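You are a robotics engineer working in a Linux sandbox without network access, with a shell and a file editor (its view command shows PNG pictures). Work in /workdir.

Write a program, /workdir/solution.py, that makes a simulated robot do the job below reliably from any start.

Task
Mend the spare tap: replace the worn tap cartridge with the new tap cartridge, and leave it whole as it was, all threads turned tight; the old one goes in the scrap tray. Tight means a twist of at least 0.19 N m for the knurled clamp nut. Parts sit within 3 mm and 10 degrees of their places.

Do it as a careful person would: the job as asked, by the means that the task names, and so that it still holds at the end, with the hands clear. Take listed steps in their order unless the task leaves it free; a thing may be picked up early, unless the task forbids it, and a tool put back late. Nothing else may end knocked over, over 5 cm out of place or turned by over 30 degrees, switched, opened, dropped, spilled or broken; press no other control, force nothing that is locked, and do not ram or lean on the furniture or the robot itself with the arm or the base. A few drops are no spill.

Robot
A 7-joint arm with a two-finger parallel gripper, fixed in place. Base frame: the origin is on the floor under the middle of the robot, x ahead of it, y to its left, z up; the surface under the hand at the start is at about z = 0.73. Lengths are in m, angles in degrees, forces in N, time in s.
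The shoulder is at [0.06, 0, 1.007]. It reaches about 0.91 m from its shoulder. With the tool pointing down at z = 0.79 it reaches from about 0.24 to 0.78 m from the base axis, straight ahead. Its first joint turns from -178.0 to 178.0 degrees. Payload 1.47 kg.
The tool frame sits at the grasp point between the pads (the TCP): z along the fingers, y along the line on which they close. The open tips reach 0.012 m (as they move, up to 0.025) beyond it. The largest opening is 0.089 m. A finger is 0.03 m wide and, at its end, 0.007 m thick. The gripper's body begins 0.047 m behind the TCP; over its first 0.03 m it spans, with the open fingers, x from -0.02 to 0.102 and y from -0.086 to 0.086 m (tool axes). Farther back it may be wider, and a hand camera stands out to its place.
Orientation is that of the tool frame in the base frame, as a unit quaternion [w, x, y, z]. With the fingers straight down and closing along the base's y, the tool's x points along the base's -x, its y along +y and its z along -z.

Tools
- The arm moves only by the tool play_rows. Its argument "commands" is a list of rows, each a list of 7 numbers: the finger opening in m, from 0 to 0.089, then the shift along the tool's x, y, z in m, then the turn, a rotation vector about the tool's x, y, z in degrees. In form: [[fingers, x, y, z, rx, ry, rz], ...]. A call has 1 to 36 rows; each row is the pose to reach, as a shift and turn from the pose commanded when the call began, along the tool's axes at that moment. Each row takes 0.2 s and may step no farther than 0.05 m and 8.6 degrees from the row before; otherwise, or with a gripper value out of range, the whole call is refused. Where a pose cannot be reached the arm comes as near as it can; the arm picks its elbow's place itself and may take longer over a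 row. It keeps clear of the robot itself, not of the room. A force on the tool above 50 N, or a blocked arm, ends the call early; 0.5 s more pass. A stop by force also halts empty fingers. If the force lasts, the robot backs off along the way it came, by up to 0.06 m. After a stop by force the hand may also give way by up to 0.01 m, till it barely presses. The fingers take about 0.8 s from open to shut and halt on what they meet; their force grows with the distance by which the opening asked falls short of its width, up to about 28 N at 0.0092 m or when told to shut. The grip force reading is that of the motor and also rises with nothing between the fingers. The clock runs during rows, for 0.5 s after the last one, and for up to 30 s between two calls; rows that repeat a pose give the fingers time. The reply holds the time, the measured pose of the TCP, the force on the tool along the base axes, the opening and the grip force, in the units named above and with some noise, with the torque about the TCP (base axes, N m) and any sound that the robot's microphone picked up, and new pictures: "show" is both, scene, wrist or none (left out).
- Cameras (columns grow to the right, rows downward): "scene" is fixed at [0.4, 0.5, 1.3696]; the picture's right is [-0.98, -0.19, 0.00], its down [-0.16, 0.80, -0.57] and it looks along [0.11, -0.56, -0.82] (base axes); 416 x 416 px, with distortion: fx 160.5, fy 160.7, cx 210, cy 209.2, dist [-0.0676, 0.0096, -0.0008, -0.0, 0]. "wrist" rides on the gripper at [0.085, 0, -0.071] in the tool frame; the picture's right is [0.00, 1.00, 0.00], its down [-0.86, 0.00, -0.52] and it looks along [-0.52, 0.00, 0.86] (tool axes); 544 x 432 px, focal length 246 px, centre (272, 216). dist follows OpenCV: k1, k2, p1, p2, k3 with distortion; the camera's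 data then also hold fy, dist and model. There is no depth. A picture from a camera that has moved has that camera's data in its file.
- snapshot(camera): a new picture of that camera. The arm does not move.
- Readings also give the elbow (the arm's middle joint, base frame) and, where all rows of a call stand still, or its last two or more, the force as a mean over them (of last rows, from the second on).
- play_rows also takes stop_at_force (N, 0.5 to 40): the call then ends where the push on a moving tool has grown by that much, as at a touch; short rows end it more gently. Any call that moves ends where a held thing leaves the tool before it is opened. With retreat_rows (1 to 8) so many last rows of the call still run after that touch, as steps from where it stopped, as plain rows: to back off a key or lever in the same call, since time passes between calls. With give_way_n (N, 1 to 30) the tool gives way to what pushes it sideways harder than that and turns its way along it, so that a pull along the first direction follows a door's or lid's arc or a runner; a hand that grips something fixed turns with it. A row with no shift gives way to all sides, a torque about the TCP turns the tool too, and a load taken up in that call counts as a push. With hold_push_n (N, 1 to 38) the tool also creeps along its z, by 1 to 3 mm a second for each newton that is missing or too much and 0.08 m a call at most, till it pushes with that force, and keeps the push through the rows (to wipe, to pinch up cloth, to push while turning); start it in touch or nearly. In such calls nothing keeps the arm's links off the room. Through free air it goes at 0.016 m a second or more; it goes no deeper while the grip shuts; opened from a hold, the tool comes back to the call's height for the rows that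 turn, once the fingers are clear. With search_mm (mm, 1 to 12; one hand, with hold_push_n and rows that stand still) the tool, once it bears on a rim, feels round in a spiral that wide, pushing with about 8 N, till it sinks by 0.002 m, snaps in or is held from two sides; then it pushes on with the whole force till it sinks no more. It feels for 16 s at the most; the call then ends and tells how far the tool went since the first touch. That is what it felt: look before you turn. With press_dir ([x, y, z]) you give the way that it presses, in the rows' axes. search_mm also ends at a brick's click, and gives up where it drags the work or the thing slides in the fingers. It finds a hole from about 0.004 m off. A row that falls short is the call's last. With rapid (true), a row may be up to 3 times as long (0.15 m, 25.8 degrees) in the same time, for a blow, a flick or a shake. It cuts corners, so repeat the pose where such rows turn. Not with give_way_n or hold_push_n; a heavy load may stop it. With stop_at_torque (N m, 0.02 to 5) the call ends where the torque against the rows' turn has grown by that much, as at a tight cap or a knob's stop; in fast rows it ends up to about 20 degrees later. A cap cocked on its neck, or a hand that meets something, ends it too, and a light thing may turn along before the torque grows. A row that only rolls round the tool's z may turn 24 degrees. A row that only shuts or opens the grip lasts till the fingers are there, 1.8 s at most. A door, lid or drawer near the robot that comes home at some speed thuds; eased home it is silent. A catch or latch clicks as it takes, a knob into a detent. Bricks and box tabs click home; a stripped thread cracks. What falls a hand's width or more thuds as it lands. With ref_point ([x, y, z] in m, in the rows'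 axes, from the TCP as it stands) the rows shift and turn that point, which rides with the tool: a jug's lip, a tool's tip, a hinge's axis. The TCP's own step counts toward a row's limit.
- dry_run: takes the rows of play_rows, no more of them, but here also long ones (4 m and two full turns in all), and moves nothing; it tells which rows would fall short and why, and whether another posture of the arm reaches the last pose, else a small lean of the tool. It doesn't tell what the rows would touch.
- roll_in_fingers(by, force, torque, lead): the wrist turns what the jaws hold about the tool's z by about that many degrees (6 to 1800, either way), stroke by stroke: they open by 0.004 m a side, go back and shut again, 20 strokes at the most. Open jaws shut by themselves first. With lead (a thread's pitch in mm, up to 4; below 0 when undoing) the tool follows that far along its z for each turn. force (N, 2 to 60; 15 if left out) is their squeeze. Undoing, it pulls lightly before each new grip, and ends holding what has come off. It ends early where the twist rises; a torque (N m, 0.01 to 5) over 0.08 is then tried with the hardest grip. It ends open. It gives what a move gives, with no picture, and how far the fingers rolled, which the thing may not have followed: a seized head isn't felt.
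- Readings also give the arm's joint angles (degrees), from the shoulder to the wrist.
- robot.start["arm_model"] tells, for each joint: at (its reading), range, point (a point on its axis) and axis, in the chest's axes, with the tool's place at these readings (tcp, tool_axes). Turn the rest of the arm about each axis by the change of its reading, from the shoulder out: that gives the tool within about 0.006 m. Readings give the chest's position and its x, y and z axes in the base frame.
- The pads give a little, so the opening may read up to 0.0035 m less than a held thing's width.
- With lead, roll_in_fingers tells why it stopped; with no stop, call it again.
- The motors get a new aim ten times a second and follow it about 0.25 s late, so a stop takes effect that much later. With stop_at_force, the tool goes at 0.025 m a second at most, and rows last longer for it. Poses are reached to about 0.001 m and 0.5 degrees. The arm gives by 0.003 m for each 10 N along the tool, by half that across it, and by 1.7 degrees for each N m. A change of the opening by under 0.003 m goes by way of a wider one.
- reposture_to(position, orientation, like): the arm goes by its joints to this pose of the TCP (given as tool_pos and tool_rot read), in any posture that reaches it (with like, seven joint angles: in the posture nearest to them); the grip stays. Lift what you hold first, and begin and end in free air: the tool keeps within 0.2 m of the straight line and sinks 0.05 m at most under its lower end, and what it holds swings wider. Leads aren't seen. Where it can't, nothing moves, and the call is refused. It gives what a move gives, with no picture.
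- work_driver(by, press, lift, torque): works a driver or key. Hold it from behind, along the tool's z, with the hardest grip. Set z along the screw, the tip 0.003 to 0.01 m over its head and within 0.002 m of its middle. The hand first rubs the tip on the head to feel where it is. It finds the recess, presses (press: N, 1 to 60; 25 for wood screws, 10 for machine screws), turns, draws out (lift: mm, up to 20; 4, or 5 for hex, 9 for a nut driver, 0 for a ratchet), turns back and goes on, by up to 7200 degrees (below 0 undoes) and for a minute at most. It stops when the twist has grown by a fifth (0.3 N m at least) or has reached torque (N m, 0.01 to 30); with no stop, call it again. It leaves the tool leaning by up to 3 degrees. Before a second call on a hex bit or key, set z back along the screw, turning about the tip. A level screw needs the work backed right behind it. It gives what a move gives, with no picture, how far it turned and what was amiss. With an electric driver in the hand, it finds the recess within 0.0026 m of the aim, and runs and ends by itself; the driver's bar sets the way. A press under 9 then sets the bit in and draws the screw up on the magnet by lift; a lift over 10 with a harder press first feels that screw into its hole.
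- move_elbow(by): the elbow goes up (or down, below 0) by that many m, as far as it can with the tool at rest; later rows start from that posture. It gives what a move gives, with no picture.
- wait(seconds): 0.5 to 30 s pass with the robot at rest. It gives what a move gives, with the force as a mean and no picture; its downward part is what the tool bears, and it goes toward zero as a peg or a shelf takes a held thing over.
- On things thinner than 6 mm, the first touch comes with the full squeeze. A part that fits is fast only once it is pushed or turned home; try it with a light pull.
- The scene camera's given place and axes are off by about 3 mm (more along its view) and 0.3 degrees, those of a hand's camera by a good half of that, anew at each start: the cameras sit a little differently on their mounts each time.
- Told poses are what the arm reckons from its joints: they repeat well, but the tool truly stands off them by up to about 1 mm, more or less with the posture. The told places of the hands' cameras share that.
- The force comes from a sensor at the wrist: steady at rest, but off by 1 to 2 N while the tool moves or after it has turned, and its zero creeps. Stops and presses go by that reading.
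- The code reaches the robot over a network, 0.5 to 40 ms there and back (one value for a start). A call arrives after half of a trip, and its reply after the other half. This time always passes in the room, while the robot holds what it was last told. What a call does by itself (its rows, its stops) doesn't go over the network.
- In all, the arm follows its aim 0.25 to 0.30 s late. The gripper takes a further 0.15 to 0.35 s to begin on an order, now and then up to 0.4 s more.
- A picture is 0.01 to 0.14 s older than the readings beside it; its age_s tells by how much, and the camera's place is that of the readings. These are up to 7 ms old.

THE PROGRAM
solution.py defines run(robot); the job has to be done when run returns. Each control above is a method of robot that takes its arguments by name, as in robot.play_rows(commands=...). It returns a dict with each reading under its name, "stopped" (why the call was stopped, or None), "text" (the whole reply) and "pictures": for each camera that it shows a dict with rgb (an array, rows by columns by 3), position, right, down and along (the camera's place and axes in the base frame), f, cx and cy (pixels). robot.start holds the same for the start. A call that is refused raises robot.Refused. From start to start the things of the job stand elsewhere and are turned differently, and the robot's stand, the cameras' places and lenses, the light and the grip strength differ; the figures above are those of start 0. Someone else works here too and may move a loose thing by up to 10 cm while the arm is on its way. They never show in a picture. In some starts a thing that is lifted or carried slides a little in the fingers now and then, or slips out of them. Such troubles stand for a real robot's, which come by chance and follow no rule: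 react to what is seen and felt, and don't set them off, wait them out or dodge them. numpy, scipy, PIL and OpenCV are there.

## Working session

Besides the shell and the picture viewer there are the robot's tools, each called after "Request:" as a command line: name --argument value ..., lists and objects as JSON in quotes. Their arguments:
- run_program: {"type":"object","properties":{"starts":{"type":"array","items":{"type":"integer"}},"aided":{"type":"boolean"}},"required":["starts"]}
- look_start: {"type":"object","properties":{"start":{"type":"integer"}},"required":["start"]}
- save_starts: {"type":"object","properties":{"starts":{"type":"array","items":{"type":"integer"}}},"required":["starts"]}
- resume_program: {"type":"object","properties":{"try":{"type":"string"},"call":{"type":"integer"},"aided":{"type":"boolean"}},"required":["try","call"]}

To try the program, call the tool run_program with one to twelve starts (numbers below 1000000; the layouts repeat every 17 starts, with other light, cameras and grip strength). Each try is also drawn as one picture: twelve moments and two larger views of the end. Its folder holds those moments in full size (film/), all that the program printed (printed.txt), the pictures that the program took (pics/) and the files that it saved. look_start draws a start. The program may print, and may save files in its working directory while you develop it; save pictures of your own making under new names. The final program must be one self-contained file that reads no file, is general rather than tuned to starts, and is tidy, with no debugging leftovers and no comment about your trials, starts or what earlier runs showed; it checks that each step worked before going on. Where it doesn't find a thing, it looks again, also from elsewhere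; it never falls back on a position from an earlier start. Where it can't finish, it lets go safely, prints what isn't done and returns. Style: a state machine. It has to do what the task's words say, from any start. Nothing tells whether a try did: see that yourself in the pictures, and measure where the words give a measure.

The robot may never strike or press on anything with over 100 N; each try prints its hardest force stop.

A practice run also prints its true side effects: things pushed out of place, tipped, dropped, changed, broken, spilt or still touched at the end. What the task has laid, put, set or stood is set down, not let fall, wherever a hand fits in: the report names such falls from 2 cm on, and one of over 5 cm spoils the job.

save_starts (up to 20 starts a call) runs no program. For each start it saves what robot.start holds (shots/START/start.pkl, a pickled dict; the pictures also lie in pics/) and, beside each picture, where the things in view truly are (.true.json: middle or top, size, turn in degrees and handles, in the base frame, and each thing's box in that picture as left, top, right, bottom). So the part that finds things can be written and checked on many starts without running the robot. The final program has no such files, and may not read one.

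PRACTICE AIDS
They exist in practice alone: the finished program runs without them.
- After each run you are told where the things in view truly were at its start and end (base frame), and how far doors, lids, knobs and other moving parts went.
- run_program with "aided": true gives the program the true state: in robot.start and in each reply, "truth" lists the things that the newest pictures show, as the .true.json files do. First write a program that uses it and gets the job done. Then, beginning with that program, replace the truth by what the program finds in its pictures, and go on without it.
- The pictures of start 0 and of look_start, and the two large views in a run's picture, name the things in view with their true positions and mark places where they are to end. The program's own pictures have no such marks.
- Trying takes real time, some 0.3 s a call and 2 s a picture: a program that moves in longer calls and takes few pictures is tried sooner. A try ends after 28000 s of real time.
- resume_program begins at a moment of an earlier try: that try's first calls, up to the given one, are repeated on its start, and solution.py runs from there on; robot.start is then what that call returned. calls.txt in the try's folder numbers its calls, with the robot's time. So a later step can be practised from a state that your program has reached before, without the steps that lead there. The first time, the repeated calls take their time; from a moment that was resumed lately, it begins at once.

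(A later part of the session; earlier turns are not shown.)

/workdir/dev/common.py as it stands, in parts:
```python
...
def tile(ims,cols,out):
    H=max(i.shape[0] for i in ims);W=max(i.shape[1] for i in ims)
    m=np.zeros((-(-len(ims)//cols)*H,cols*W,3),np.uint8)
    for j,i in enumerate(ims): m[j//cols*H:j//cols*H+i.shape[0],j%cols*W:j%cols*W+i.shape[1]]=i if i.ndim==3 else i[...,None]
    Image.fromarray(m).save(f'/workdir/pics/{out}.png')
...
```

Request:
run_program --starts '[94,116,118,123,124,125,126,127,128,129]' --aided true

```text
start 94: the program ran to its end; ended at 550 s after 275 calls; force stops 0; side effects: tr cartridge on the floor; picture: runs/035_start94/film.png
truly, at the start (base frame, m): tap cartridge middle [0.382, 0.346, 0.764], turned -109.0 degrees; tap cover middle [0.435, 0.45, 0.836], turned -90.0 degrees; tap handle middle [0.406, 0.45, 0.873], turned -90.0 degrees; scrap top [0.648, 0.132, 0.734], turned -107.0 degrees; pump barrel middle [0.375, 0.065, 0.792], turned 0.0 degrees; valve ball middle [0.375, 0.014, 0.761], turned 0.0 degrees; pump piston middle [0.375, -0.07, 0.759], turned 0.0 degrees; pump spring middle [0.375, -0.026, 0.749], turned 0.0 degrees; drying block middle [0.375, -0.001, 0.752], turned 90.0 degrees; dispenser jar middle [0.4, -0.17, 0.782], turned -90.0 degrees; pump head middle [0.47, -0.026, 0.741], turned 0.0 degrees; dispenser leaflet middle [0.629, -0.17, 0.863], turned -90.0 degrees; jar gasket middle [0.375, -0.265, 0.734], turned 0.0 degrees
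truly, at the end (base frame, m): tap cartridge middle [0.456, 0.451, 0.011], turned -12.0 degrees; knurled clamp nut middle [0.414, 0.539, 0.743], turned -50.0 degrees; tap cover middle [0.432, 0.2, 0.748], turned -78.0 degrees; tap handle middle [0.451, 0.305, 0.743], turned -178.0 degrees; worn tap cartridge middle [0.648, 0.129, 0.768], turned 70.0 degrees; scrap top [0.648, 0.132, 0.734], turned -107.0 degrees; pump barrel middle [0.375, 0.065, 0.792], turned 0.0 degrees; drying block middle [0.375, -0.001, 0.752], turned 90.0 degrees; pump spring middle [0.375, -0.026, 0.749], turned 0.0 degrees; pump head middle [0.47, -0.026, 0.741], turned 0.0 degrees; pump piston middle [0.375, -0.07, 0.759], turned 0.0 degrees; dispenser jar middle [0.4, -0.17, 0.782], turned -90.0 degrees; scrap tray middle [0.648, 0.132, 0.742], turned -107.0 degrees; dispenser leaflet middle [0.629, -0.17, 0.863], turned -90.0 degrees; jar gasket middle [0.375, -0.265, 0.734], turned 0.0 degrees; tap leaflet middle [0.606, 0.429, 0.863], turned -82.0 degrees
SEAT: it slipped out of the fingers
LOCATE: the new cartridge is nowhere to be seen

start 116: the program ran to its end; ended at 763 s after 381 calls; force stops 0; side effects: none; picture: runs/035_start116/film.png
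truly, at the start (base frame, m): tap cartridge middle [0.444, 0.227, 0.764], turned -126.0 degrees; tap cover middle [0.485, 0.35, 0.836], turned -90.0 degrees; tap handle middle [0.456, 0.35, 0.873], turned -90.0 degrees; scrap top [0.603, 0.053, 0.734], turned -100.0 degrees
truly, at the end (base frame, m): tap cover middle [0.485, 0.35, 0.836], turned -91.0 degrees; tap handle middle [0.456, 0.35, 0.873], turned -91.0 degrees; worn tap cartridge middle [0.613, 0.046, 0.745], turned -126.0 degrees; scrap top [0.603, 0.053, 0.734], turned -100.0 degrees; tap leaflet middle [0.665, 0.365, 0.863], turned -95.0 degrees
PUT_ASIDE: it slipped out of the fingers
SCRAP: it slipped out of the fingers
PICK_UP: the clamp nut is no longer where it was seen
The clamp nut is tight: it took 0.40 N m.
The tap is mended and the worn cartridge is in the scrap tray.

start 118: the program ran to its end; ended at 937 s after 453 calls; force stops 0; side effects: none; picture: runs/035_start118/film.png
truly, at the start (base frame, m): tap cartridge middle [0.405, 0.449, 0.764], turned 13.0 degrees; tap cover middle [0.485, 0.5, 0.836], turned -90.0 degrees; tap handle middle [0.456, 0.5, 0.873], turned -90.0 degrees; scrap top [0.453, 0.275, 0.734], turned 28.0 degrees; scrap tray middle [0.453, 0.275, 0.742], turned 28.0 degrees; tap leaflet middle [0.644, 0.398, 0.863], turned -94.0 degrees
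truly, at the end (base frame, m): tap cover middle [0.485, 0.5, 0.836], turned -82.0 degrees; tap handle middle [0.456, 0.5, 0.873], turned -91.0 degrees; worn tap cartridge middle [0.457, 0.282, 0.745], turned 25.0 degrees; scrap top [0.453, 0.275, 0.734], turned 28.0 degrees; tap leaflet middle [0.644, 0.399, 0.863], turned -94.0 degrees; scrap tray middle [0.453, 0.275, 0.742], turned 28.0 degrees
PUT_ASIDE: it slipped out of the fingers
SCRAP: it slipped out of the fingers
The clamp nut is tight: it took 0.33 N m.
The tap is mended and the worn cartridge is in the scrap tray.

start 123: the program ran to its end; ended at 1193 s after 549 calls; force stops 0; side effects: none; picture: runs/035_start123/film.png
truly, at the start (base frame, m): tap cartridge middle [0.454, -0.013, 0.764], turned 87.0 degrees; tap cover middle [0.435, 0.3, 0.836], turned -90.0 degrees; tap handle middle [0.406, 0.3, 0.873], turned -90.0 degrees; scrap top [0.586, 0.002, 0.734], turned -101.0 degrees; tap leaflet middle [0.606, 0.312, 0.863], turned -84.0 degrees
truly, at the end (base frame, m): tap cover middle [0.435, 0.3, 0.836], turned 131.0 degrees; tap handle middle [0.406, 0.3, 0.873], turned -91.0 degrees; worn tap cartridge middle [0.583, 0.001, 0.768], turned -90.0 degrees; scrap top [0.587, -0.002, 0.734], turned -99.0 degrees; tap leaflet middle [0.607, 0.312, 0.863], turned -84.0 degrees
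PUT_ASIDE: it slipped out of the fingers
SEAT: it slipped out of the fingers
The clamp nut is tight: it took 0.58 N m.
SEAT: it slipped out of the fingers
The tap is mended and the worn cartridge is in the scrap tray.

start 124: the program ran to its end; ended at 863 s after 450 calls; force stops 0; side effects: none; picture: runs/035_start124/film.png
truly, at the start (base frame, m): tap cartridge middle [0.118, 0.411, 0.764], turned 94.0 degrees; tap cover middle [0.06, 0.555, 0.836], turned -45.0 degrees; tap handle middle [0.04, 0.535, 0.873], turned -45.0 degrees; scrap top [0.33, 0.398, 0.734], turned -56.0 degrees
truly, at the end (base frame, m): tap cover middle [0.06, 0.555, 0.836], turned -45.0 degrees; tap handle middle [0.04, 0.535, 0.873], turned -45.0 degrees; worn tap cartridge middle [0.328, 0.397, 0.768], turned -45.0 degrees; scrap top [0.33, 0.398, 0.734], turned -56.0 degrees; tap leaflet middle [0.187, 0.694, 0.863], turned -49.0 degrees
PUT_ASIDE: it slipped out of the fingers
SEAT: it slipped out of the fingers
STAND_UP: the clamp nut is no longer where it was seen
The clamp nut is tight: it took 0.33 N m.
The tap is mended and the worn cartridge is in the scrap tray.

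start 125: the program ran to its end; ended at 987 s after 486 calls; force stops 0; side effects: none; picture: runs/035_start125/film.png
truly, at the start (base frame, m): tap cartridge middle [0.6, 0.276, 0.764], turned -71.0 degrees; tap cover middle [0.585, 0.4, 0.836], turned -90.0 degrees; tap handle middle [0.556, 0.4, 0.873], turned -90.0 degrees; scrap top [0.653, 0.115, 0.734], turned -119.0 degrees
truly, at the end (base frame, m): tap cover middle [0.585, 0.4, 0.836], turned -51.0 degrees; tap handle middle [0.556, 0.401, 0.873], turned -91.0 degrees; worn tap cartridge middle [0.65, 0.117, 0.768], turned -90.0 degrees; scrap top [0.653, 0.115, 0.734], turned -119.0 degrees; tap leaflet middle [0.789, 0.438, 0.863], turned -90.0 degrees
PICK_UP: the clamp nut is no longer where it was seen
The clamp nut is tight: it took 0.36 N m.
SEAT: it slipped out of the fingers
SEAT: it slipped out of the fingers
The tap is mended and the worn cartridge is in the scrap tray.

start 126: the program ran to its end; ended at 881 s after 449 calls; force stops 0; side effects: none; picture: runs/035_start126/film.png
truly, at the start (base frame, m): tap cartridge middle [0.464, 0.335, 0.764], turned -15.0 degrees; tap cover middle [0.535, 0.4, 0.836], turned -90.0 degrees; tap handle middle [0.506, 0.4, 0.873], turned -90.0 degrees; scrap top [0.507, 0.154, 0.734], turned 66.0 degrees; scrap tray middle [0.507, 0.154, 0.742], turned 66.0 degrees; pump barrel middle [0.475, 0.015, 0.792], turned 0.0 degrees
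truly, at the end (base frame, m): tap cover middle [0.535, 0.4, 0.836], turned -90.0 degrees; tap handle middle [0.506, 0.4, 0.873], turned -90.0 degrees; worn tap cartridge middle [0.501, 0.137, 0.768], turned -90.0 degrees; scrap top [0.505, 0.137, 0.734], turned 62.0 degrees; tap leaflet middle [0.717, 0.428, 0.863], turned -90.0 degrees; scrap tray middle [0.505, 0.137, 0.742], turned 62.0 degrees
PUT_ASIDE: it slipped out of the fingers
PUT_ASIDE: it slipped out of the fingers
The clamp nut is tight: it took 0.37 N m.
The tap is mended and the worn cartridge is in the scrap tray.

start 127: the program ran to its end; ended at 781 s after 397 calls; force stops 0; side effects: none; picture: runs/035_start127/film.png
truly, at the start (base frame, m): tap cartridge middle [0.461, 0.119, 0.764], turned 140.0 degrees; tap cover middle [0.435, 0.3, 0.836], turned -90.0 degrees; tap handle middle [0.406, 0.3, 0.873], turned -90.0 degrees; scrap top [0.542, -0.004, 0.734], turned -64.0 degrees
truly, at the end (base frame, m): tap cover middle [0.435, 0.3, 0.836], turned -79.0 degrees; tap handle middle [0.406, 0.3, 0.873], turned -90.0 degrees; worn tap cartridge middle [0.542, -0.001, 0.745], turned 133.0 degrees; scrap top [0.542, -0.004, 0.734], turned -64.0 degrees; tap leaflet middle [0.615, 0.34, 0.863], turned -95.0 degrees
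PUT_ASIDE: it slipped out of the fingers
SCRAP: it slipped out of the fingers
STAND_UP: the hand was stopped as it rose
The clamp nut is tight: it took 0.34 N m.
The tap is mended and the worn cartridge is in the scrap tray.

start 128: the program ran to its end; ended at 904 s after 443 calls; force stops 0; side effects: none; picture: runs/035_start128/film.png
truly, at the start (base frame, m): tap cartridge middle [0.382, 0.346, 0.764], turned -109.0 degrees; tap cover middle [0.435, 0.45, 0.836], turned -90.0 degrees; tap handle middle [0.406, 0.45, 0.873], turned -90.0 degrees; scrap top [0.648, 0.132, 0.734], turned -107.0 degrees; tap leaflet middle [0.606, 0.429, 0.863], turned -82.0 degrees; pump barrel middle [0.375, 0.065, 0.792], turned 0.0 degrees
truly, at the end (base frame, m): tap cover middle [0.435, 0.45, 0.836], turned 122.0 degrees; tap handle middle [0.406, 0.45, 0.873], turned -90.0 degrees; worn tap cartridge middle [0.65, 0.131, 0.768], turned 70.0 degrees; scrap top [0.648, 0.132, 0.734], turned -107.0 degrees; tap leaflet middle [0.606, 0.429, 0.863], turned -82.0 degrees
PUT_ASIDE: it slipped out of the fingers
PUT_ASIDE: it slipped out of the fingers
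The clamp nut is tight: it took 0.53 N m.
The tap is mended and the worn cartridge is in the scrap tray.

start 129: the program ran to its end; ended at 1429 s after 660 calls; force stops 0; side effects: none; picture: runs/035_start129/film.png
truly, at the start (base frame, m): tap cartridge middle [0.502, 0.171, 0.764], turned -168.0 degrees; tap cover middle [0.485, 0.3, 0.836], turned -90.0 degrees; tap handle middle [0.456, 0.3, 0.873], turned -90.0 degrees; scrap top [0.629, -0.012, 0.734], turned -107.0 degrees
truly, at the end (base frame, m): tap cover middle [0.485, 0.3, 0.836], turned -91.0 degrees; tap handle middle [0.456, 0.3, 0.873], turned -90.0 degrees; worn tap cartridge middle [0.63, -0.008, 0.768], turned 150.0 degrees; scrap top [0.629, -0.012, 0.734], turned -107.0 degrees; tap leaflet middle [0.649, 0.285, 0.863], turned -94.0 degrees
PUT_ASIDE: it slipped out of the fingers
SEAT: it slipped out of the fingers
The clamp nut is tight: it took 0.31 N m.
The tap is mended and the worn cartridge is in the scrap tray.
```

```bash
cd /workdir; dev/build; cp solution.py dev/solution_036.py; python -m pyflakes solution.py 2>&1 | head; grep -n "open(\|pickle\|truth\|LOG" solution.py; wc -l solution.py
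```

```text
python3.13: No module named pyflakes
1853 solution.py
```

Request:
run_program --starts '[300,301,302,303,304,305,306,307,308,309,310,311]'

```text
start 300: the program ran to its end; ended at 654 s after 335 calls; force stops 0; side effects: none; picture: runs/036_start300/film.png
truly, at the start (base frame, m): tap cartridge middle [0.568, 0.221, 0.764], turned 159.0 degrees; tap cover middle [0.585, 0.35, 0.836], turned -90.0 degrees; tap handle middle [0.556, 0.35, 0.873], turned -90.0 degrees; scrap top [0.698, 0.041, 0.734], turned -84.0 degrees; pump barrel middle [0.525, -0.035, 0.792], turned 0.0 degrees; valve ball middle [0.525, -0.086, 0.761], turned 0.0 degrees; drying block middle [0.525, -0.101, 0.752], turned 90.0 degrees; pump spring middle [0.525, -0.126, 0.749], turned 0.0 degrees; pump piston middle [0.525, -0.17, 0.759], turned 0.0 degrees; pump head middle [0.62, -0.126, 0.741], turned 0.0 degrees
truly, at the end (base frame, m): tap cover middle [0.585, 0.35, 0.836], turned -90.0 degrees; tap handle middle [0.556, 0.35, 0.873], turned -90.0 degrees; worn tap cartridge middle [0.698, 0.039, 0.768], turned 170.0 degrees; scrap top [0.698, 0.041, 0.734], turned -84.0 degrees; tap leaflet middle [0.743, 0.328, 0.863], turned -89.0 degrees
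The clamp nut is tight: it took 0.32 N m.
The tap is mended and the worn cartridge is in the scrap tray.

start 301: the program ran to its end; ended at 629 s after 322 calls; force stops 0; side effects: none; picture: runs/036_start301/film.png
truly, at the start (base frame, m): tap cartridge middle [0.436, 0.273, 0.764], turned -156.0 degrees; tap cover middle [0.535, 0.35, 0.836], turned -90.0 degrees; tap handle middle [0.506, 0.35, 0.873], turned -90.0 degrees; scrap top [0.64, 0.035, 0.734], turned -91.0 degrees
truly, at the end (base frame, m): tap cover middle [0.535, 0.35, 0.836], turned -89.0 degrees; tap handle middle [0.506, 0.35, 0.873], turned -90.0 degrees; worn tap cartridge middle [0.635, 0.034, 0.768], turned -91.0 degrees; scrap top [0.64, 0.035, 0.734], turned -91.0 degrees; tap leaflet middle [0.725, 0.409, 0.863], turned -94.0 degrees
The clamp nut is tight: it took 0.58 N m.
The tap is mended and the worn cartridge is in the scrap tray.

start 302: the program ran to its end; ended at 757 s after 380 calls; force stops 0; side effects: none; picture: runs/036_start302/film.png
truly, at the start (base frame, m): tap cartridge middle [0.534, 0.113, 0.764], turned 150.0 degrees; tap cover middle [0.585, 0.35, 0.836], turned -90.0 degrees; tap handle middle [0.556, 0.35, 0.873], turned -90.0 degrees; scrap top [0.648, 0.079, 0.734], turned -93.0 degrees; pump barrel middle [0.525, -0.035, 0.792], turned 0.0 degrees; valve ball middle [0.525, -0.086, 0.761], turned 0.0 degrees; drying block middle [0.525, -0.101, 0.752], turned 90.0 degrees; pump spring middle [0.525, -0.126, 0.749], turned 0.0 degrees; pump piston middle [0.525, -0.17, 0.759], turned 0.0 degrees; pump head middle [0.62, -0.126, 0.741], turned 0.0 degrees
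truly, at the end (base frame, m): tap cover middle [0.585, 0.35, 0.836], turned -90.0 degrees; tap handle middle [0.556, 0.351, 0.873], turned -91.0 degrees; worn tap cartridge middle [0.645, 0.079, 0.768], turned -90.0 degrees; scrap top [0.648, 0.079, 0.734], turned -93.0 degrees; tap leaflet middle [0.764, 0.392, 0.863], turned -89.0 degrees
The clamp nut is tight: it took 0.33 N m.
PICK_UP: the handle is no longer where it was seen
The tap is mended and the worn cartridge is in the scrap tray.

start 303: the program ran to its end; ended at 637 s after 336 calls; force stops 0; side effects: none; picture: runs/036_start303/film.png
truly, at the start (base frame, m): tap cartridge middle [0.444, 0.227, 0.764], turned -126.0 degrees; tap cover middle [0.485, 0.35, 0.836], turned -90.0 degrees; tap handle middle [0.456, 0.35, 0.873], turned -90.0 degrees; scrap top [0.603, 0.053, 0.734], turned -100.0 degrees; pump barrel middle [0.425, -0.035, 0.792], turned 0.0 degrees; valve ball middle [0.425, -0.086, 0.761], turned 0.0 degrees; drying block middle [0.425, -0.101, 0.752], turned 90.0 degrees; pump spring middle [0.425, -0.126, 0.749], turned 0.0 degrees; scrap tray middle [0.603, 0.053, 0.742], turned -100.0 degrees; pump head middle [0.52, -0.126, 0.741], turned 0.0 degrees; pump piston middle [0.425, -0.17, 0.759], turned 0.0 degrees
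truly, at the end (base frame, m): tap cover middle [0.485, 0.35, 0.836], turned -89.0 degrees; tap handle middle [0.456, 0.35, 0.873], turned -91.0 degrees; worn tap cartridge middle [0.6, 0.052, 0.768], turned -90.0 degrees; scrap top [0.603, 0.053, 0.734], turned -100.0 degrees; tap leaflet middle [0.665, 0.365, 0.863], turned -95.0 degrees
The clamp nut is tight: it took 0.34 N m.
The tap is mended and the worn cartridge is in the scrap tray.

start 304: the program ran to its end; ended at 632 s after 339 calls; force stops 0; side effects: none; picture: runs/036_start304/film.png
truly, at the start (base frame, m): tap cartridge middle [0.388, 0.258, 0.764], turned -106.0 degrees; tap cover middle [0.385, 0.35, 0.836], turned -90.0 degrees; tap handle middle [0.356, 0.35, 0.873], turned -90.0 degrees; scrap top [0.483, 0.063, 0.734], turned -119.0 degrees; tap leaflet middle [0.583, 0.374, 0.863], turned -92.0 degrees
truly, at the end (base frame, m): tap cover middle [0.385, 0.35, 0.836], turned -89.0 degrees; tap handle middle [0.356, 0.35, 0.873], turned -91.0 degrees; worn tap cartridge middle [0.477, 0.062, 0.768], turned -91.0 degrees; scrap top [0.483, 0.063, 0.734], turned -119.0 degrees; tap leaflet middle [0.583, 0.374, 0.863], turned -92.0 degrees
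The clamp nut is tight: it took 0.33 N m.
The tap is mended and the worn cartridge is in the scrap tray.

start 305: the program ran to its end; ended at 668 s after 344 calls; force stops 0; side effects: none; picture: runs/036_start305/film.png
truly, at the start (base frame, m): tap cartridge middle [0.405, 0.449, 0.764], turned 13.0 degrees; tap cover middle [0.485, 0.5, 0.836], turned -90.0 degrees; tap handle middle [0.456, 0.5, 0.873], turned -90.0 degrees; scrap top [0.453, 0.275, 0.734], turned 28.0 degrees; pump barrel middle [0.425, 0.115, 0.792], turned 0.0 degrees; scrap tray middle [0.453, 0.275, 0.742], turned 28.0 degrees; tap leaflet middle [0.644, 0.398, 0.863], turned -94.0 degrees; valve ball middle [0.425, 0.064, 0.761], turned 0.0 degrees; drying block middle [0.425, 0.049, 0.752], turned 90.0 degrees; pump spring middle [0.425, 0.024, 0.749], turned 0.0 degrees; pump head middle [0.52, 0.024, 0.741], turned 0.0 degrees; pump piston middle [0.425, -0.02, 0.759], turned 0.0 degrees
truly, at the end (base frame, m): tap cover middle [0.485, 0.5, 0.836], turned -90.0 degrees; tap handle middle [0.456, 0.5, 0.873], turned -89.0 degrees; worn tap cartridge middle [0.449, 0.274, 0.768], turned -90.0 degrees; scrap top [0.453, 0.275, 0.734], turned 28.0 degrees; tap leaflet middle [0.644, 0.398, 0.863], turned -94.0 degrees; scrap tray middle [0.453, 0.275, 0.742], turned 28.0 degrees
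The clamp nut is tight: it took 0.35 N m.
The tap is mended and the worn cartridge is in the scrap tray.

start 306: the program ran to its end; ended at 703 s after 367 calls; force stops 0; side effects: none; picture: runs/036_start306/film.png
truly, at the start (base frame, m): tap cartridge middle [0.358, 0.536, 0.764], turned -17.0 degrees; tap cover middle [0.385, 0.45, 0.836], turned -90.0 degrees; tap handle middle [0.356, 0.45, 0.873], turned -90.0 degrees; scrap top [0.538, 0.146, 0.734], turned -62.0 degrees; tap leaflet middle [0.568, 0.497, 0.863], turned -88.0 degrees; pump barrel middle [0.325, 0.065, 0.792], turned 0.0 degrees
truly, at the end (base frame, m): tap cover middle [0.385, 0.45, 0.836], turned -88.0 degrees; tap handle middle [0.356, 0.45, 0.873], turned -91.0 degrees; tap leaflet middle [0.568, 0.497, 0.863], turned -88.0 degrees
The clamp nut is tight: it took 0.34 N m.
PICK_UP: the cover is no longer where it was seen
The tap is mended and the worn cartridge is in the scrap tray.

start 307: the program ran to its end; ended at 632 s after 326 calls; force stops 0; side effects: none; picture: runs/036_start307/film.png
truly, at the start (base frame, m): tap cartridge middle [0.493, 0.181, 0.764], turned -3.0 degrees; tap cover middle [0.485, 0.3, 0.836], turned -90.0 degrees; tap handle middle [0.456, 0.3, 0.873], turned -90.0 degrees; scrap top [0.556, 0.009, 0.734], turned -109.0 degrees; tap leaflet middle [0.658, 0.301, 0.863], turned -90.0 degrees
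truly, at the end (base frame, m): tap cover middle [0.485, 0.3, 0.836], turned -85.0 degrees; tap handle middle [0.456, 0.3, 0.873], turned -90.0 degrees; worn tap cartridge middle [0.554, 0.01, 0.768], turned -90.0 degrees; scrap top [0.556, 0.009, 0.734], turned -109.0 degrees; tap leaflet middle [0.658, 0.301, 0.863], turned -90.0 degrees
The clamp nut is tight: it took 0.33 N m.
The tap is mended and the worn cartridge is in the scrap tray.

start 308: the program ran to its end; ended at 641 s after 343 calls; force stops 0; side effects: none; picture: runs/036_start308/film.png
truly, at the start (base frame, m): tap cartridge middle [0.462, -0.048, 0.764], turned 115.0 degrees; tap cover middle [0.661, 0.046, 0.836], turned -135.0 degrees; tap handle middle [0.641, 0.067, 0.873], turned -135.0 degrees; scrap top [0.477, -0.22, 0.734], turned -142.0 degrees; pump barrel middle [0.347, -0.184, 0.792], turned -45.0 degrees; valve ball middle [0.311, -0.22, 0.761], turned -45.0 degrees; scrap tray middle [0.477, -0.22, 0.742], turned -142.0 degrees; drying block middle [0.3, -0.23, 0.752], turned 45.0 degrees; pump spring middle [0.282, -0.248, 0.749], turned -45.0 degrees
truly, at the end (base frame, m): tap cover middle [0.661, 0.046, 0.836], turned -135.0 degrees; tap handle middle [0.641, 0.067, 0.873], turned -135.0 degrees; worn tap cartridge middle [0.476, -0.219, 0.768], turned -135.0 degrees; scrap top [0.477, -0.22, 0.734], turned -142.0 degrees; tap leaflet middle [0.78, -0.073, 0.863], turned -137.0 degrees
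The clamp nut is tight: it took 0.37 N m.
The tap is mended and the worn cartridge is in the scrap tray.

start 309: the program ran to its end; ended at 732 s after 370 calls; force stops 0; side effects: none; picture: runs/036_start309/film.png
truly, at the start (base frame, m): tap cartridge middle [0.472, 0.154, 0.764], turned 46.0 degrees; tap cover middle [0.535, 0.35, 0.836], turned -90.0 degrees; tap handle middle [0.506, 0.35, 0.873], turned -90.0 degrees; scrap top [0.649, 0.017, 0.734], turned -79.0 degrees
truly, at the end (base frame, m): tap cover middle [0.535, 0.35, 0.836], turned -90.0 degrees; tap handle middle [0.506, 0.35, 0.873], turned -90.0 degrees; worn tap cartridge middle [0.651, 0.017, 0.768], turned 169.0 degrees; scrap top [0.649, 0.017, 0.734], turned -79.0 degrees; tap leaflet middle [0.69, 0.322, 0.863], turned -93.0 degrees
The clamp nut is tight: it took 0.35 N m.
SEAT: the handle does not go home
The tap is mended and the worn cartridge is in the scrap tray.

start 310: the program ran to its end; ended at 624 s after 333 calls; force stops 0; side effects: none; picture: runs/036_start310/film.png
truly, at the start (base frame, m): tap cartridge middle [0.454, -0.013, 0.764], turned 87.0 degrees; tap cover middle [0.435, 0.3, 0.836], turned -90.0 degrees; tap handle middle [0.406, 0.3, 0.873], turned -90.0 degrees; scrap top [0.586, 0.002, 0.734], turned -101.0 degrees; tap leaflet middle [0.606, 0.312, 0.863], turned -84.0 degrees
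truly, at the end (base frame, m): tap cover middle [0.435, 0.3, 0.836], turned -90.0 degrees; tap handle middle [0.406, 0.3, 0.873], turned -91.0 degrees; worn tap cartridge middle [0.583, 0.0, 0.768], turned -70.0 degrees; scrap top [0.586, 0.002, 0.734], turned -101.0 degrees; tap leaflet middle [0.606, 0.312, 0.863], turned -84.0 degrees
The clamp nut is tight: it took 0.33 N m.
The tap is mended and the worn cartridge is in the scrap tray.

start 311: the program ran to its end; ended at 623 s after 338 calls; force stops 0; side effects: none; picture: runs/036_start311/film.png
truly, at the start (base frame, m): tap cartridge middle [0.118, 0.411, 0.764], turned 94.0 degrees; tap cover middle [0.06, 0.555, 0.836], turned -45.0 degrees; tap handle middle [0.04, 0.535, 0.873], turned -45.0 degrees; scrap top [0.33, 0.398, 0.734], turned -56.0 degrees; pump barrel middle [0.29, 0.24, 0.792], turned 45.0 degrees; valve ball middle [0.326, 0.204, 0.761], turned 45.0 degrees; drying block middle [0.337, 0.194, 0.752], turned 135.0 degrees; scrap tray middle [0.33, 0.398, 0.742], turned -56.0 degrees; pump spring middle [0.354, 0.176, 0.749], turned 45.0 degrees; pump head middle [0.422, 0.243, 0.741], turned 45.0 degrees; pump piston middle [0.385, 0.145, 0.759], turned 45.0 degrees
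truly, at the end (base frame, m): tap cover middle [0.06, 0.555, 0.836], turned -45.0 degrees; tap handle middle [0.04, 0.535, 0.873], turned -45.0 degrees; worn tap cartridge middle [0.329, 0.396, 0.768], turned -45.0 degrees; scrap top [0.33, 0.398, 0.734], turned -56.0 degrees; tap leaflet middle [0.187, 0.694, 0.863], turned -49.0 degrees
The clamp nut is tight: it took 0.33 N m.
The tap is mended and the worn cartridge is in the scrap tray.
```

View /workdir/runs/036_start306/film.png

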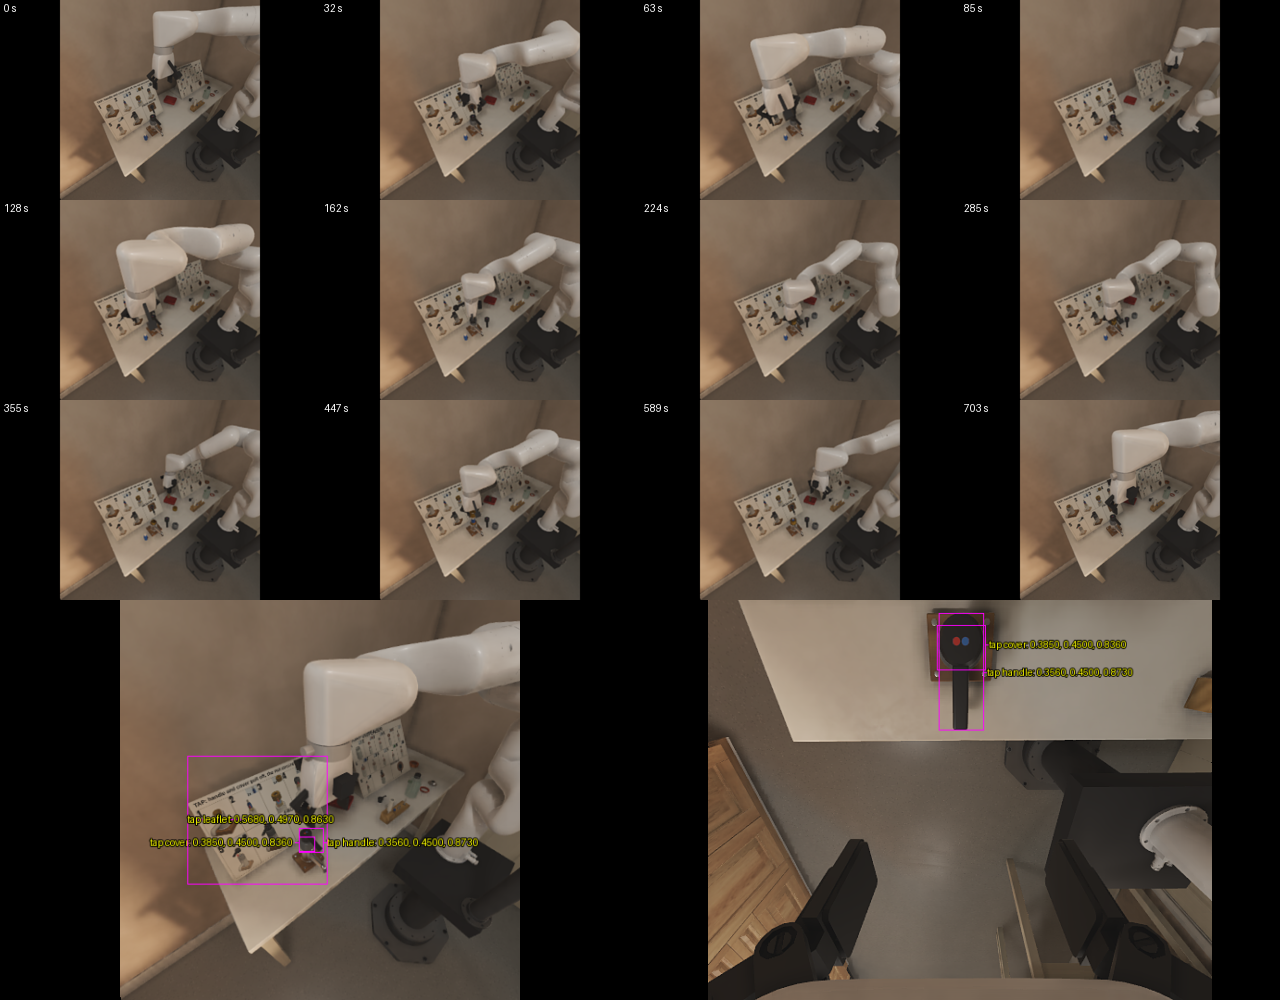

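```bash
cd /workdir; ls runs/036_start306 runs/036_start306/film; ls runs/036_start306/pics | tail -8; tail -62 runs/036_start309/calls.txt | cut -c1-170
```

```text
runs/036_start306:
calls.txt
film
film.png
pics
printed.txt
solution.py

runs/036_start306/film:
00_0s.png
01_32s.png
02_63s.png
03_85s.png
04_128s.png
05_162s.png
06_224s.png
07_285s.png
08_355s.png
09_447s.png
10_589s.png
11_703s.png
367_wrist.json
367_wrist.png
388_wrist.json
388_wrist.png
395_wrist.json
395_wrist.png
412_wrist.json
412_wrist.png
309 603.3 s snapshot
310 604.1 s play_rows
311 606.6 s play_rows
312 606.7 s snapshot
313 608.6 s play_rows
314 610.2 s play_rows
315 615.5 s play_rows
316 617.1 s play_rows
317 617.8 s play_rows
318 618.6 s play_rows
319 619.4 s play_rows
320 620.1 s play_rows
321 622.0 s play_rows
322 631.8 s play_rows
323 634.3 s wait
324 635.9 s play_rows
325 641.6 s play_rows
326 641.6 s snapshot
327 643.1 s play_rows
328 646.2 s play_rows
329 647.6 s play_rows
330 649.0 s play_rows
331 650.1 s play_rows
332 652.3 s play_rows
333 652.4 s snapshot
334 657.0 s play_rows
335 657.0 s snapshot
336 661.6 s play_rows
337 661.6 s snapshot
338 669.1 s play_rows
339 669.1 s snapshot
340 673.7 s play_rows
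341 673.8 s snapshot
342 678.4 s play_rows
343 678.4 s snapshot
344 685.7 s play_rows
345 687.1 s play_rows
346 687.1 s snapshot
347 687.9 s play_rows
348 688.7 s play_rows
349 691.3 s play_rows
350 691.3 s snapshot
351 693.3 s play_rows
352 694.9 s play_rows
353 700.3 s play_rows
354 701.9 s play_rows
355 702.7 s play_rows
356 703.4 s play_rows
357 704.2 s play_rows
358 705.0 s play_rows
359 706.8 s play_rows
360 716.0 s play_rows
361 717.9 s play_rows
362 719.3 s play_rows
363 720.5 s play_rows
364 721.9 s play_rows
365 722.6 s play_rows
366 726.1 s play_rows
367 726.9 s play_rows
368 728.7 s play_rows
369 728.7 s snapshot
370 731.7 s play_rows
```

```bash
cd /workdir; ls runs/036_start306/pics/*.png | tail -16 | xargs -n1 basename | tr '\n' ' '; cat > /tmp/v.py <<'E'
from common import *
fs=sorted(glob.glob('/workdir/runs/036_start306/pics/*wrist.png'))[-12:-4]
tile([np.array(Image.open(f).convert('RGB').resize((408,324))) for f in fs],4,'a')
E
dev/py /tmp/v.py; for f in runs/03[345]_start*/log.txt runs/029_start*/log.txt; do echo $f | cut -d/ -f2; awk '/^== /{on=($2=="SEAT" && $3=="handle")} on && /^[0-9]+ seat( |\/feel)/' $f | cut -c1-230; done | grep -B1 "^[0-9]* seat" | grep -v '^--' | head -90
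```

```text
231_wrist.png 238_wrist.png 259_wrist.png 266_wrist.png 342_wrist.png 348_wrist.png 350_wrist.png 352_wrist.png 356_wrist.png 358_wrist.png 360_wrist.png 364_wrist.png 367_wrist.png 388_wrist.png 395_wrist.png 412_wrist.png 033_start100
381 seat/feel t744 384.6 350.8 909.0 a -180 0 0 F -0.2 -0.2 -0.4 T 0.0 w40.0 J 9 120 -1 54 48
382 seat/feel t748 385.6 350.2 887.5 a -180 0 0 F 3.3 1.4 -2.1 T 0.02 w40.0 J 9 122 -1 50 48 heard: snap stopped in row 13: TOUCH
383 seat/feel t750 385.6 350.3 887.5 a -180 0 0 F 1.2 0.3 0.3 T -0.03 w40.0 J 9 122 -2 50 48 stopped in row 8: TOUCH
033_start93
439 seat/feel t945 433.3 299.5 909.7 a -15 0 0 F 0.0 0.0 -0.3 T 0.0 w39.2 J 12 120 -1 54 -125
442 seat/feel t948 434.6 300.4 904.1 a -15 0 0 F -0.2 0.1 0.1 T 0.0 w39.2 J 12 120 -1 53 -125 stopped in row 5: TOUCH
443 seat t958 433.8 300.5 887.8 a -16 0 0 F -0.6 0.8 0.8 T 0.02 w39.2 J 12 122 -1 50 -124 the tool went since the first touch: [-0.0011, 0.0001, -0.0162] heard: snap stopped in row 5: it sank and bears again, or is held from two s
444 seat/feel t960 433.8 300.5 887.8 a -16 0 0 F 0.4 0.4 0.3 T 0.03 w39.2 J 12 122 -1 50 -124 stopped in row 7: TOUCH
033_start97
501 seat/feel t1044 535.0 349.6 910.1 a -15 0 0 F 0.2 0.2 -0.3 T 0.0 w39.1 J 26 92 -13 63 -120
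504 seat/feel t1048 535.3 350.0 888.3 a -15 0 0 F 0.7 1.3 -1.9 T 0.01 w39.1 J 26 93 -14 60 -119 heard: snap stopped in row 13: TOUCH
505 seat/feel t1050 535.3 350.0 888.3 a -15 -0 -0 F -0.6 -0.4 -0.5 T 0.0 w39.1 J 26 93 -14 60 -119 stopped in row 7: TOUCH
033_start98
387 seat/feel t867 585.1 351.3 911.1 a 180 0 0 F 0.3 -0.2 -0.2 T 0.0 w40.0 J 7 77 -5 67 36
392 seat/feel t872 585.6 350.7 904.6 a 180 -0 0 F -0.3 0.2 0.7 T 0.0 w40.0 J 7 78 -5 66 36 stopped in row 7: TOUCH
393 seat t876 585.8 350.6 888.3 a 180 0 -0 F 0.6 0.9 1.0 T -0.01 w40.0 J 7 80 -5 63 36 the tool went since the first touch: [-0.0002, -0.0004, -0.0162] heard: snap stopped in row 5: it sank and bears again, or is held from two sid
394 seat/feel t878 585.8 350.6 888.3 a 180 0 -0 F 0.7 0.5 0.5 T 0.0 w40.0 J 7 80 -5 63 36 stopped in row 8: TOUCH
034_start119
455 seat/feel t957 385.7 449.5 909.2 a 180 0 0 F 0.6 0.3 -0.5 T 0.0 w39.9 J 17 101 -7 59 59
458 seat/feel t960 386.2 449.9 903.8 a 180 0 0 F 0.1 -0.3 0.7 T 0.0 w39.9 J 17 102 -7 58 59 stopped in row 6: TOUCH
459 seat t966 386.6 449.9 887.5 a 180 0 0 F 0.6 -0.1 -0.1 T 0.0 w39.9 J 17 103 -7 56 59 the tool went since the first touch: [0.0001, -0.0002, -0.0161] heard: snap stopped in row 5: it sank and bears again, or is held from two sid
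460 seat/feel t968 386.6 449.9 887.5 a 180 0 0 F 0.3 -0.1 0.6 T 0.01 w39.9 J 17 103 -7 56 59 stopped in row 7: TOUCH
034_start120
414 seat/feel t890 484.9 299.4 909.9 a -1 0 0 F 0.2 -0.3 -0.6 T 0.01 w40.0 J 8 110 -2 56 -142
415 seat/feel t892 485.6 299.4 903.7 a -1 0 0 F -0.1 0.1 0.2 T 0.0 w40.0 J 8 111 -2 55 -142 stopped in row 7: TOUCH
416 seat t896 486.1 300.0 887.6 a -1 0 -0 F -0.1 0.0 0.7 T -0.04 w40.0 J 8 112 -2 53 -142 the tool went since the first touch: [-0.0003, 0.0003, -0.0161] heard: snap stopped in row 5: it sank and bears again, or is held from two s
417 seat/feel t898 486.1 300.0 887.6 a -1 0 -0 F 0.3 0.2 0.3 T -0.02 w40.0 J 8 112 -2 53 -142 stopped in row 7: TOUCH
034_start121
494 seat/feel t1088 662.1 46.0 910.9 a 135 -0 0 F -0.3 -0.1 -0.1 T 0.0 w40.0 J -18 87 10 64 43
495 seat/feel t1089 662.2 46.2 905.6 a 135 -0 0 F 0.0 0.4 0.6 T 0.0 w40.0 J -18 87 10 63 43 stopped in row 5: TOUCH
496 seat t1095 661.9 46.2 889.4 a 135 -0 -0 F 0.9 -1.7 0.6 T -0.01 w40.0 J -18 89 10 61 42 the tool went since the first touch: [-0.0008, 0.0003, -0.0163] heard: snap stopped in row 5: it sank and bears again, or is held from two 
497 seat/feel t1097 661.9 46.2 889.4 a 135 -0 -0 F 0.3 -0.8 0.5 T 0.01 w40.0 J -18 89 10 61 42 stopped in row 8: TOUCH
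034_start122
419 seat/feel t832 534.9 349.4 909.6 a -15 0 -0 F -0.2 0.4 0.1 T 0.0 w39.1 J 21 91 -10 63 -121
424 seat/feel t836 534.4 349.8 903.6 a -15 0 -0 F -0.4 0.2 0.4 T 0.0 w39.1 J 18 92 -9 62 -122 stopped in row 6: TOUCH
425 seat t841 534.9 350.0 887.4 a -15 -0 0 F 0.4 0.6 0.9 T 0.01 w39.1 J 18 93 -10 59 -122 the tool went since the first touch: [0.0002, -0.0001, -0.0163] heard: snap stopped in row 5: it sank and bears again, or is held from two s
426 seat/feel t843 534.9 350.0 887.4 a -15 -0 0 F 0.0 0.5 0.5 T 0.02 w39.1 J 18 93 -10 59 -122 stopped in row 7: TOUCH
035_start116
369 seat/feel t740 484.4 350.3 910.2 a 180 0 0 F -0.2 0.4 -0.5 T 0.0 w40.0 J 3 103 -1 58 41
370 seat/feel t742 484.9 350.3 904.4 a 180 0 0 F 0.4 0.0 0.2 T 0.0 w40.0 J 3 103 -1 58 41 stopped in row 6: TOUCH
371 seat t747 485.0 350.1 888.3 a 180 1 -0 F 0.8 0.2 1.0 T 0.0 w40.0 J 3 105 -1 54 41 the tool went since the first touch: [0.0, -0.0004, -0.0161] heard: snap stopped in row 5: it sank and bears again, or is held from two sides
372 seat/feel t749 485.0 350.1 888.3 a 180 1 -0 F 0.3 0.4 0.4 T 0.0 w40.0 J 3 105 -1 54 41 stopped in row 7: TOUCH
035_start118
440 seat/feel t911 484.4 500.4 909.5 a 165 -0 0 F 0.4 0.0 -0.1 T 0.0 w39.2 J -24 67 17 72 56
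442 seat/feel t914 485.1 501.5 904.7 a 165 -0 0 F -0.1 -0.1 0.4 T -0.01 w39.2 J -23 67 17 72 56 stopped in row 6: TOUCH
443 seat t920 486.0 500.0 888.3 a 165 -1 -0 F -0.8 1.1 0.2 T 0.0 w39.2 J -22 69 17 70 55 the tool went since the first touch: [0.0005, -0.0019, -0.0163] heard: snap stopped in row 5: it sank and bears again, or is held from two si
444 seat/feel t923 485.9 500.1 888.3 a 165 -1 -0 F -0.3 0.4 0.6 T 0.02 w39.2 J -22 69 17 70 55 stopped in row 8: TOUCH
035_start123
533 seat/feel t1165 434.8 299.3 911.0 a 164 -0 0 F 0.5 -0.1 -0.5 T 0.01 w39.1 J -6 120 0 54 53
538 seat/feel t1170 435.8 299.6 903.9 a 164 0 0 F 0.5 0.1 0.2 T 0.01 w39.1 J -6 120 1 53 53 stopped in row 7: TOUCH
539 seat t1177 433.6 300.2 887.7 a 164 0 0 F 0.7 -0.1 0.9 T 0.0 w39.1 J -6 121 0 50 53 the tool went since the first touch: [-0.0021, 0.0006, -0.0162] heard: snap stopped in row 5: it sank and bears again, or is held from two side
540 seat/feel t1179 433.6 300.2 887.7 a 164 0 0 F 0.5 0.0 0.0 T 0.0 w39.1 J -6 121 0 50 53 stopped in row 7: TOUCH
035_start124
436 seat/feel t838 59.8 554.3 910.5 a -135 0 0 F 0.1 -0.1 -0.4 T 0.01 w40.0 J -12 102 4 58 41
439 seat/feel t841 59.5 555.9 904.3 a -135 0 0 F 0.3 -0.3 0.7 T 0.0 w40.0 J -12 102 4 58 41 stopped in row 6: TOUCH
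440 seat t848 60.9 555.9 888.0 a -135 -0 -0 F -0.7 0.1 0.7 T 0.0 w40.0 J -11 103 5 56 41 the tool went since the first touch: [0.0014, 0.0, -0.0163] heard: snap stopped in row 5: it sank and bears again, or is held from two sides
441 seat/feel t849 60.9 555.9 888.0 a -135 -0 -0 F -0.3 0.4 0.6 T 0.01 w40.0 J -11 103 5 56 41 stopped in row 7: TOUCH
035_start125
470 seat/feel t961 585.6 399.0 909.8 a 179 -0 0 F -0.2 0.1 -0.4 T 0.01 w40.0 J 3 66 -2 72 39
475 seat/feel t966 585.9 399.6 904.1 a 179 -0 0 F -0.1 -0.1 0.7 T 0.0 w40.0 J 3 66 -2 71 39 stopped in row 7: TOUCH
476 seat t971 586.0 399.8 887.7 a 179 0 0 F 0.7 -0.7 0.3 T 0.02 w40.0 J 2 68 -2 69 39 the tool went since the first touch: [0.0004, 0.0004, -0.0161] heard: snap stopped in row 5: it sank and bears again, or is held from two sides
477 seat/feel t973 586.0 399.8 887.7 a 179 0 0 F 0.3 -0.2 0.3 T 0.01 w40.0 J 2 68 -2 69 39 stopped in row 8: TOUCH
035_start126
438 seat/feel t861 534.7 399.4 909.9 a -180 -0 0 F 0.0 0.0 -0.5 T 0.0 w39.9 J 23 81 -14 67 48
439 seat/feel t865 534.7 399.8 887.5 a -180 -0 -0 F 0.4 0.6 -1.4 T 0.01 w39.9 J 25 83 -15 64 49 heard: snap stopped in row 14: TOUCH
440 seat/feel t867 534.7 399.8 887.5 a -180 -0 -0 F -0.2 0.5 0.5 T 0.01 w39.9 J 25 83 -15 64 49 stopped in row 9: TOUCH
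035_start127
381 seat/feel t752 433.8 298.6 910.1 a -180 0 0 F -0.1 -0.1 -0.2 T 0.0 w40.0 J 22 120 -3 54 40
386 seat/feel t756 434.7 299.4 904.2 a -180 0 0 F 0.0 -0.1 0.6 T 0.0 w40.0 J 22 120 -3 53 41 stopped in row 6: TOUCH
387 seat t766 434.4 299.8 888.1 a 180 0 0 F 0.8 -0.4 0.7 T 0.0 w40.0 J 22 121 -4 50 42 the tool went since the first touch: [-0.001, 0.0005, -0.0162] heard: snap stopped in row 5: it sank and bears again, or is held from two sides
388 seat/feel t768 434.4 299.7 888.1 a 180 0 0 F 0.7 0.0 0.2 T -0.01 w40.0 J 22 121 -4 50 42 stopped in row 7: TOUCH
035_start128
431 seat/feel t879 436.0 450.0 910.1 a 180 -0 0 F -0.1 0.4 -0.3 T 0.01 w40.2 J 13 92 -6 62 54
432 seat/feel t881 436.1 450.2 904.5 a 180 -0 0 F -0.1 -0.2 0.6 T 0.0 w40.2 J 13 93 -6 61 54 stopped in row 6: TOUCH
433 seat t888 436.0 450.1 887.9 a 180 0 -0 F 0.0 0.5 0.8 T 0.0 w40.2 J 13 95 -6 58 54 the tool went since the first touch: [-0.0002, -0.0005, -0.0161] heard: snap stopped in row 5: it sank and bears again, or is held from two side
434 seat/feel t889 436.0 450.1 887.9 a 180 0 -0 F -0.2 0.7 0.8 T -0.01 w40.2 J 13 95 -6 58 54 stopped in row 7: TOUCH
035_start129
644 seat/feel t1402 484.6 299.8 909.8 a -165 0 -0 F -0.1 -0.1 -0.3 T 0.0 w39.1 J 6 111 -1 56 21
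649 seat/feel t1407 486.2 300.6 904.2 a -165 0 -0 F 0.0 0.3 0.3 T 0.0 w39.1 J 6 111 -1 55 21 stopped in row 6: TOUCH
650 seat t1414 486.7 299.6 887.8 a -165 0 0 F 0.0 1.0 0.2 T 0.02 w39.1 J 6 112 -2 53 21 the tool went since the first touch: [0.0002, -0.001, -0.0161] heard: snap stopped in row 5: it sank and bears again, or is held from two side
651 seat/feel t1415 486.7 299.7 887.8 a -165 0 0 F 0.1 0.4 0.4 T -0.01 w39.1 J 6 112 -2 53 21 stopped in row 7: TOUCH
029_start83
382 seat/feel t741 384.7 348.8 909.9 a 180 -0 -0 F -0.1 -0.1 -0.4 T 0.0 w39.9 J 18 121 -1 54 48
387 seat/feel t746 384.5 349.2 903.9 a 180 -0 -0 F 0.1 0.1 0.6 T 0.0 w39.9 J 18 121 -1 53 48 stopped in row 6: TOUCH
388 seat t750 385.5 349.9 887.9 a 180 -0 0 F 0.4 0.2 0.2 T 0.02 w39.9 J 18 122 -2 50 49 the tool went since the first touch: [0.0004, 0.0004, -0.0161] heard: snap stopped in row 5: it sank and bears again, or is held from two side
389 seat/feel t752 385.5 349.9 887.9 a 180 -0 -0 F 0.4 0.1 0.4 T 0.01 w39.9 J 18 122 -2 50 49 stopped in row 6: TOUCH
029_start84
380 seat/feel t822 484.4 500.8 909.8 a -15 -0 -0 F 0.1 0.3 -0.4 T 0.0 w39.2 J 24 67 -17 72 -106
381 seat/feel t824 484.6 501.2 904.5 a -15 -0 -0 F -0.2 -0.3 0.5 T 0.0 w39.2 J 24 68 -17 72 -106 stopped in row 6: TOUCH
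```

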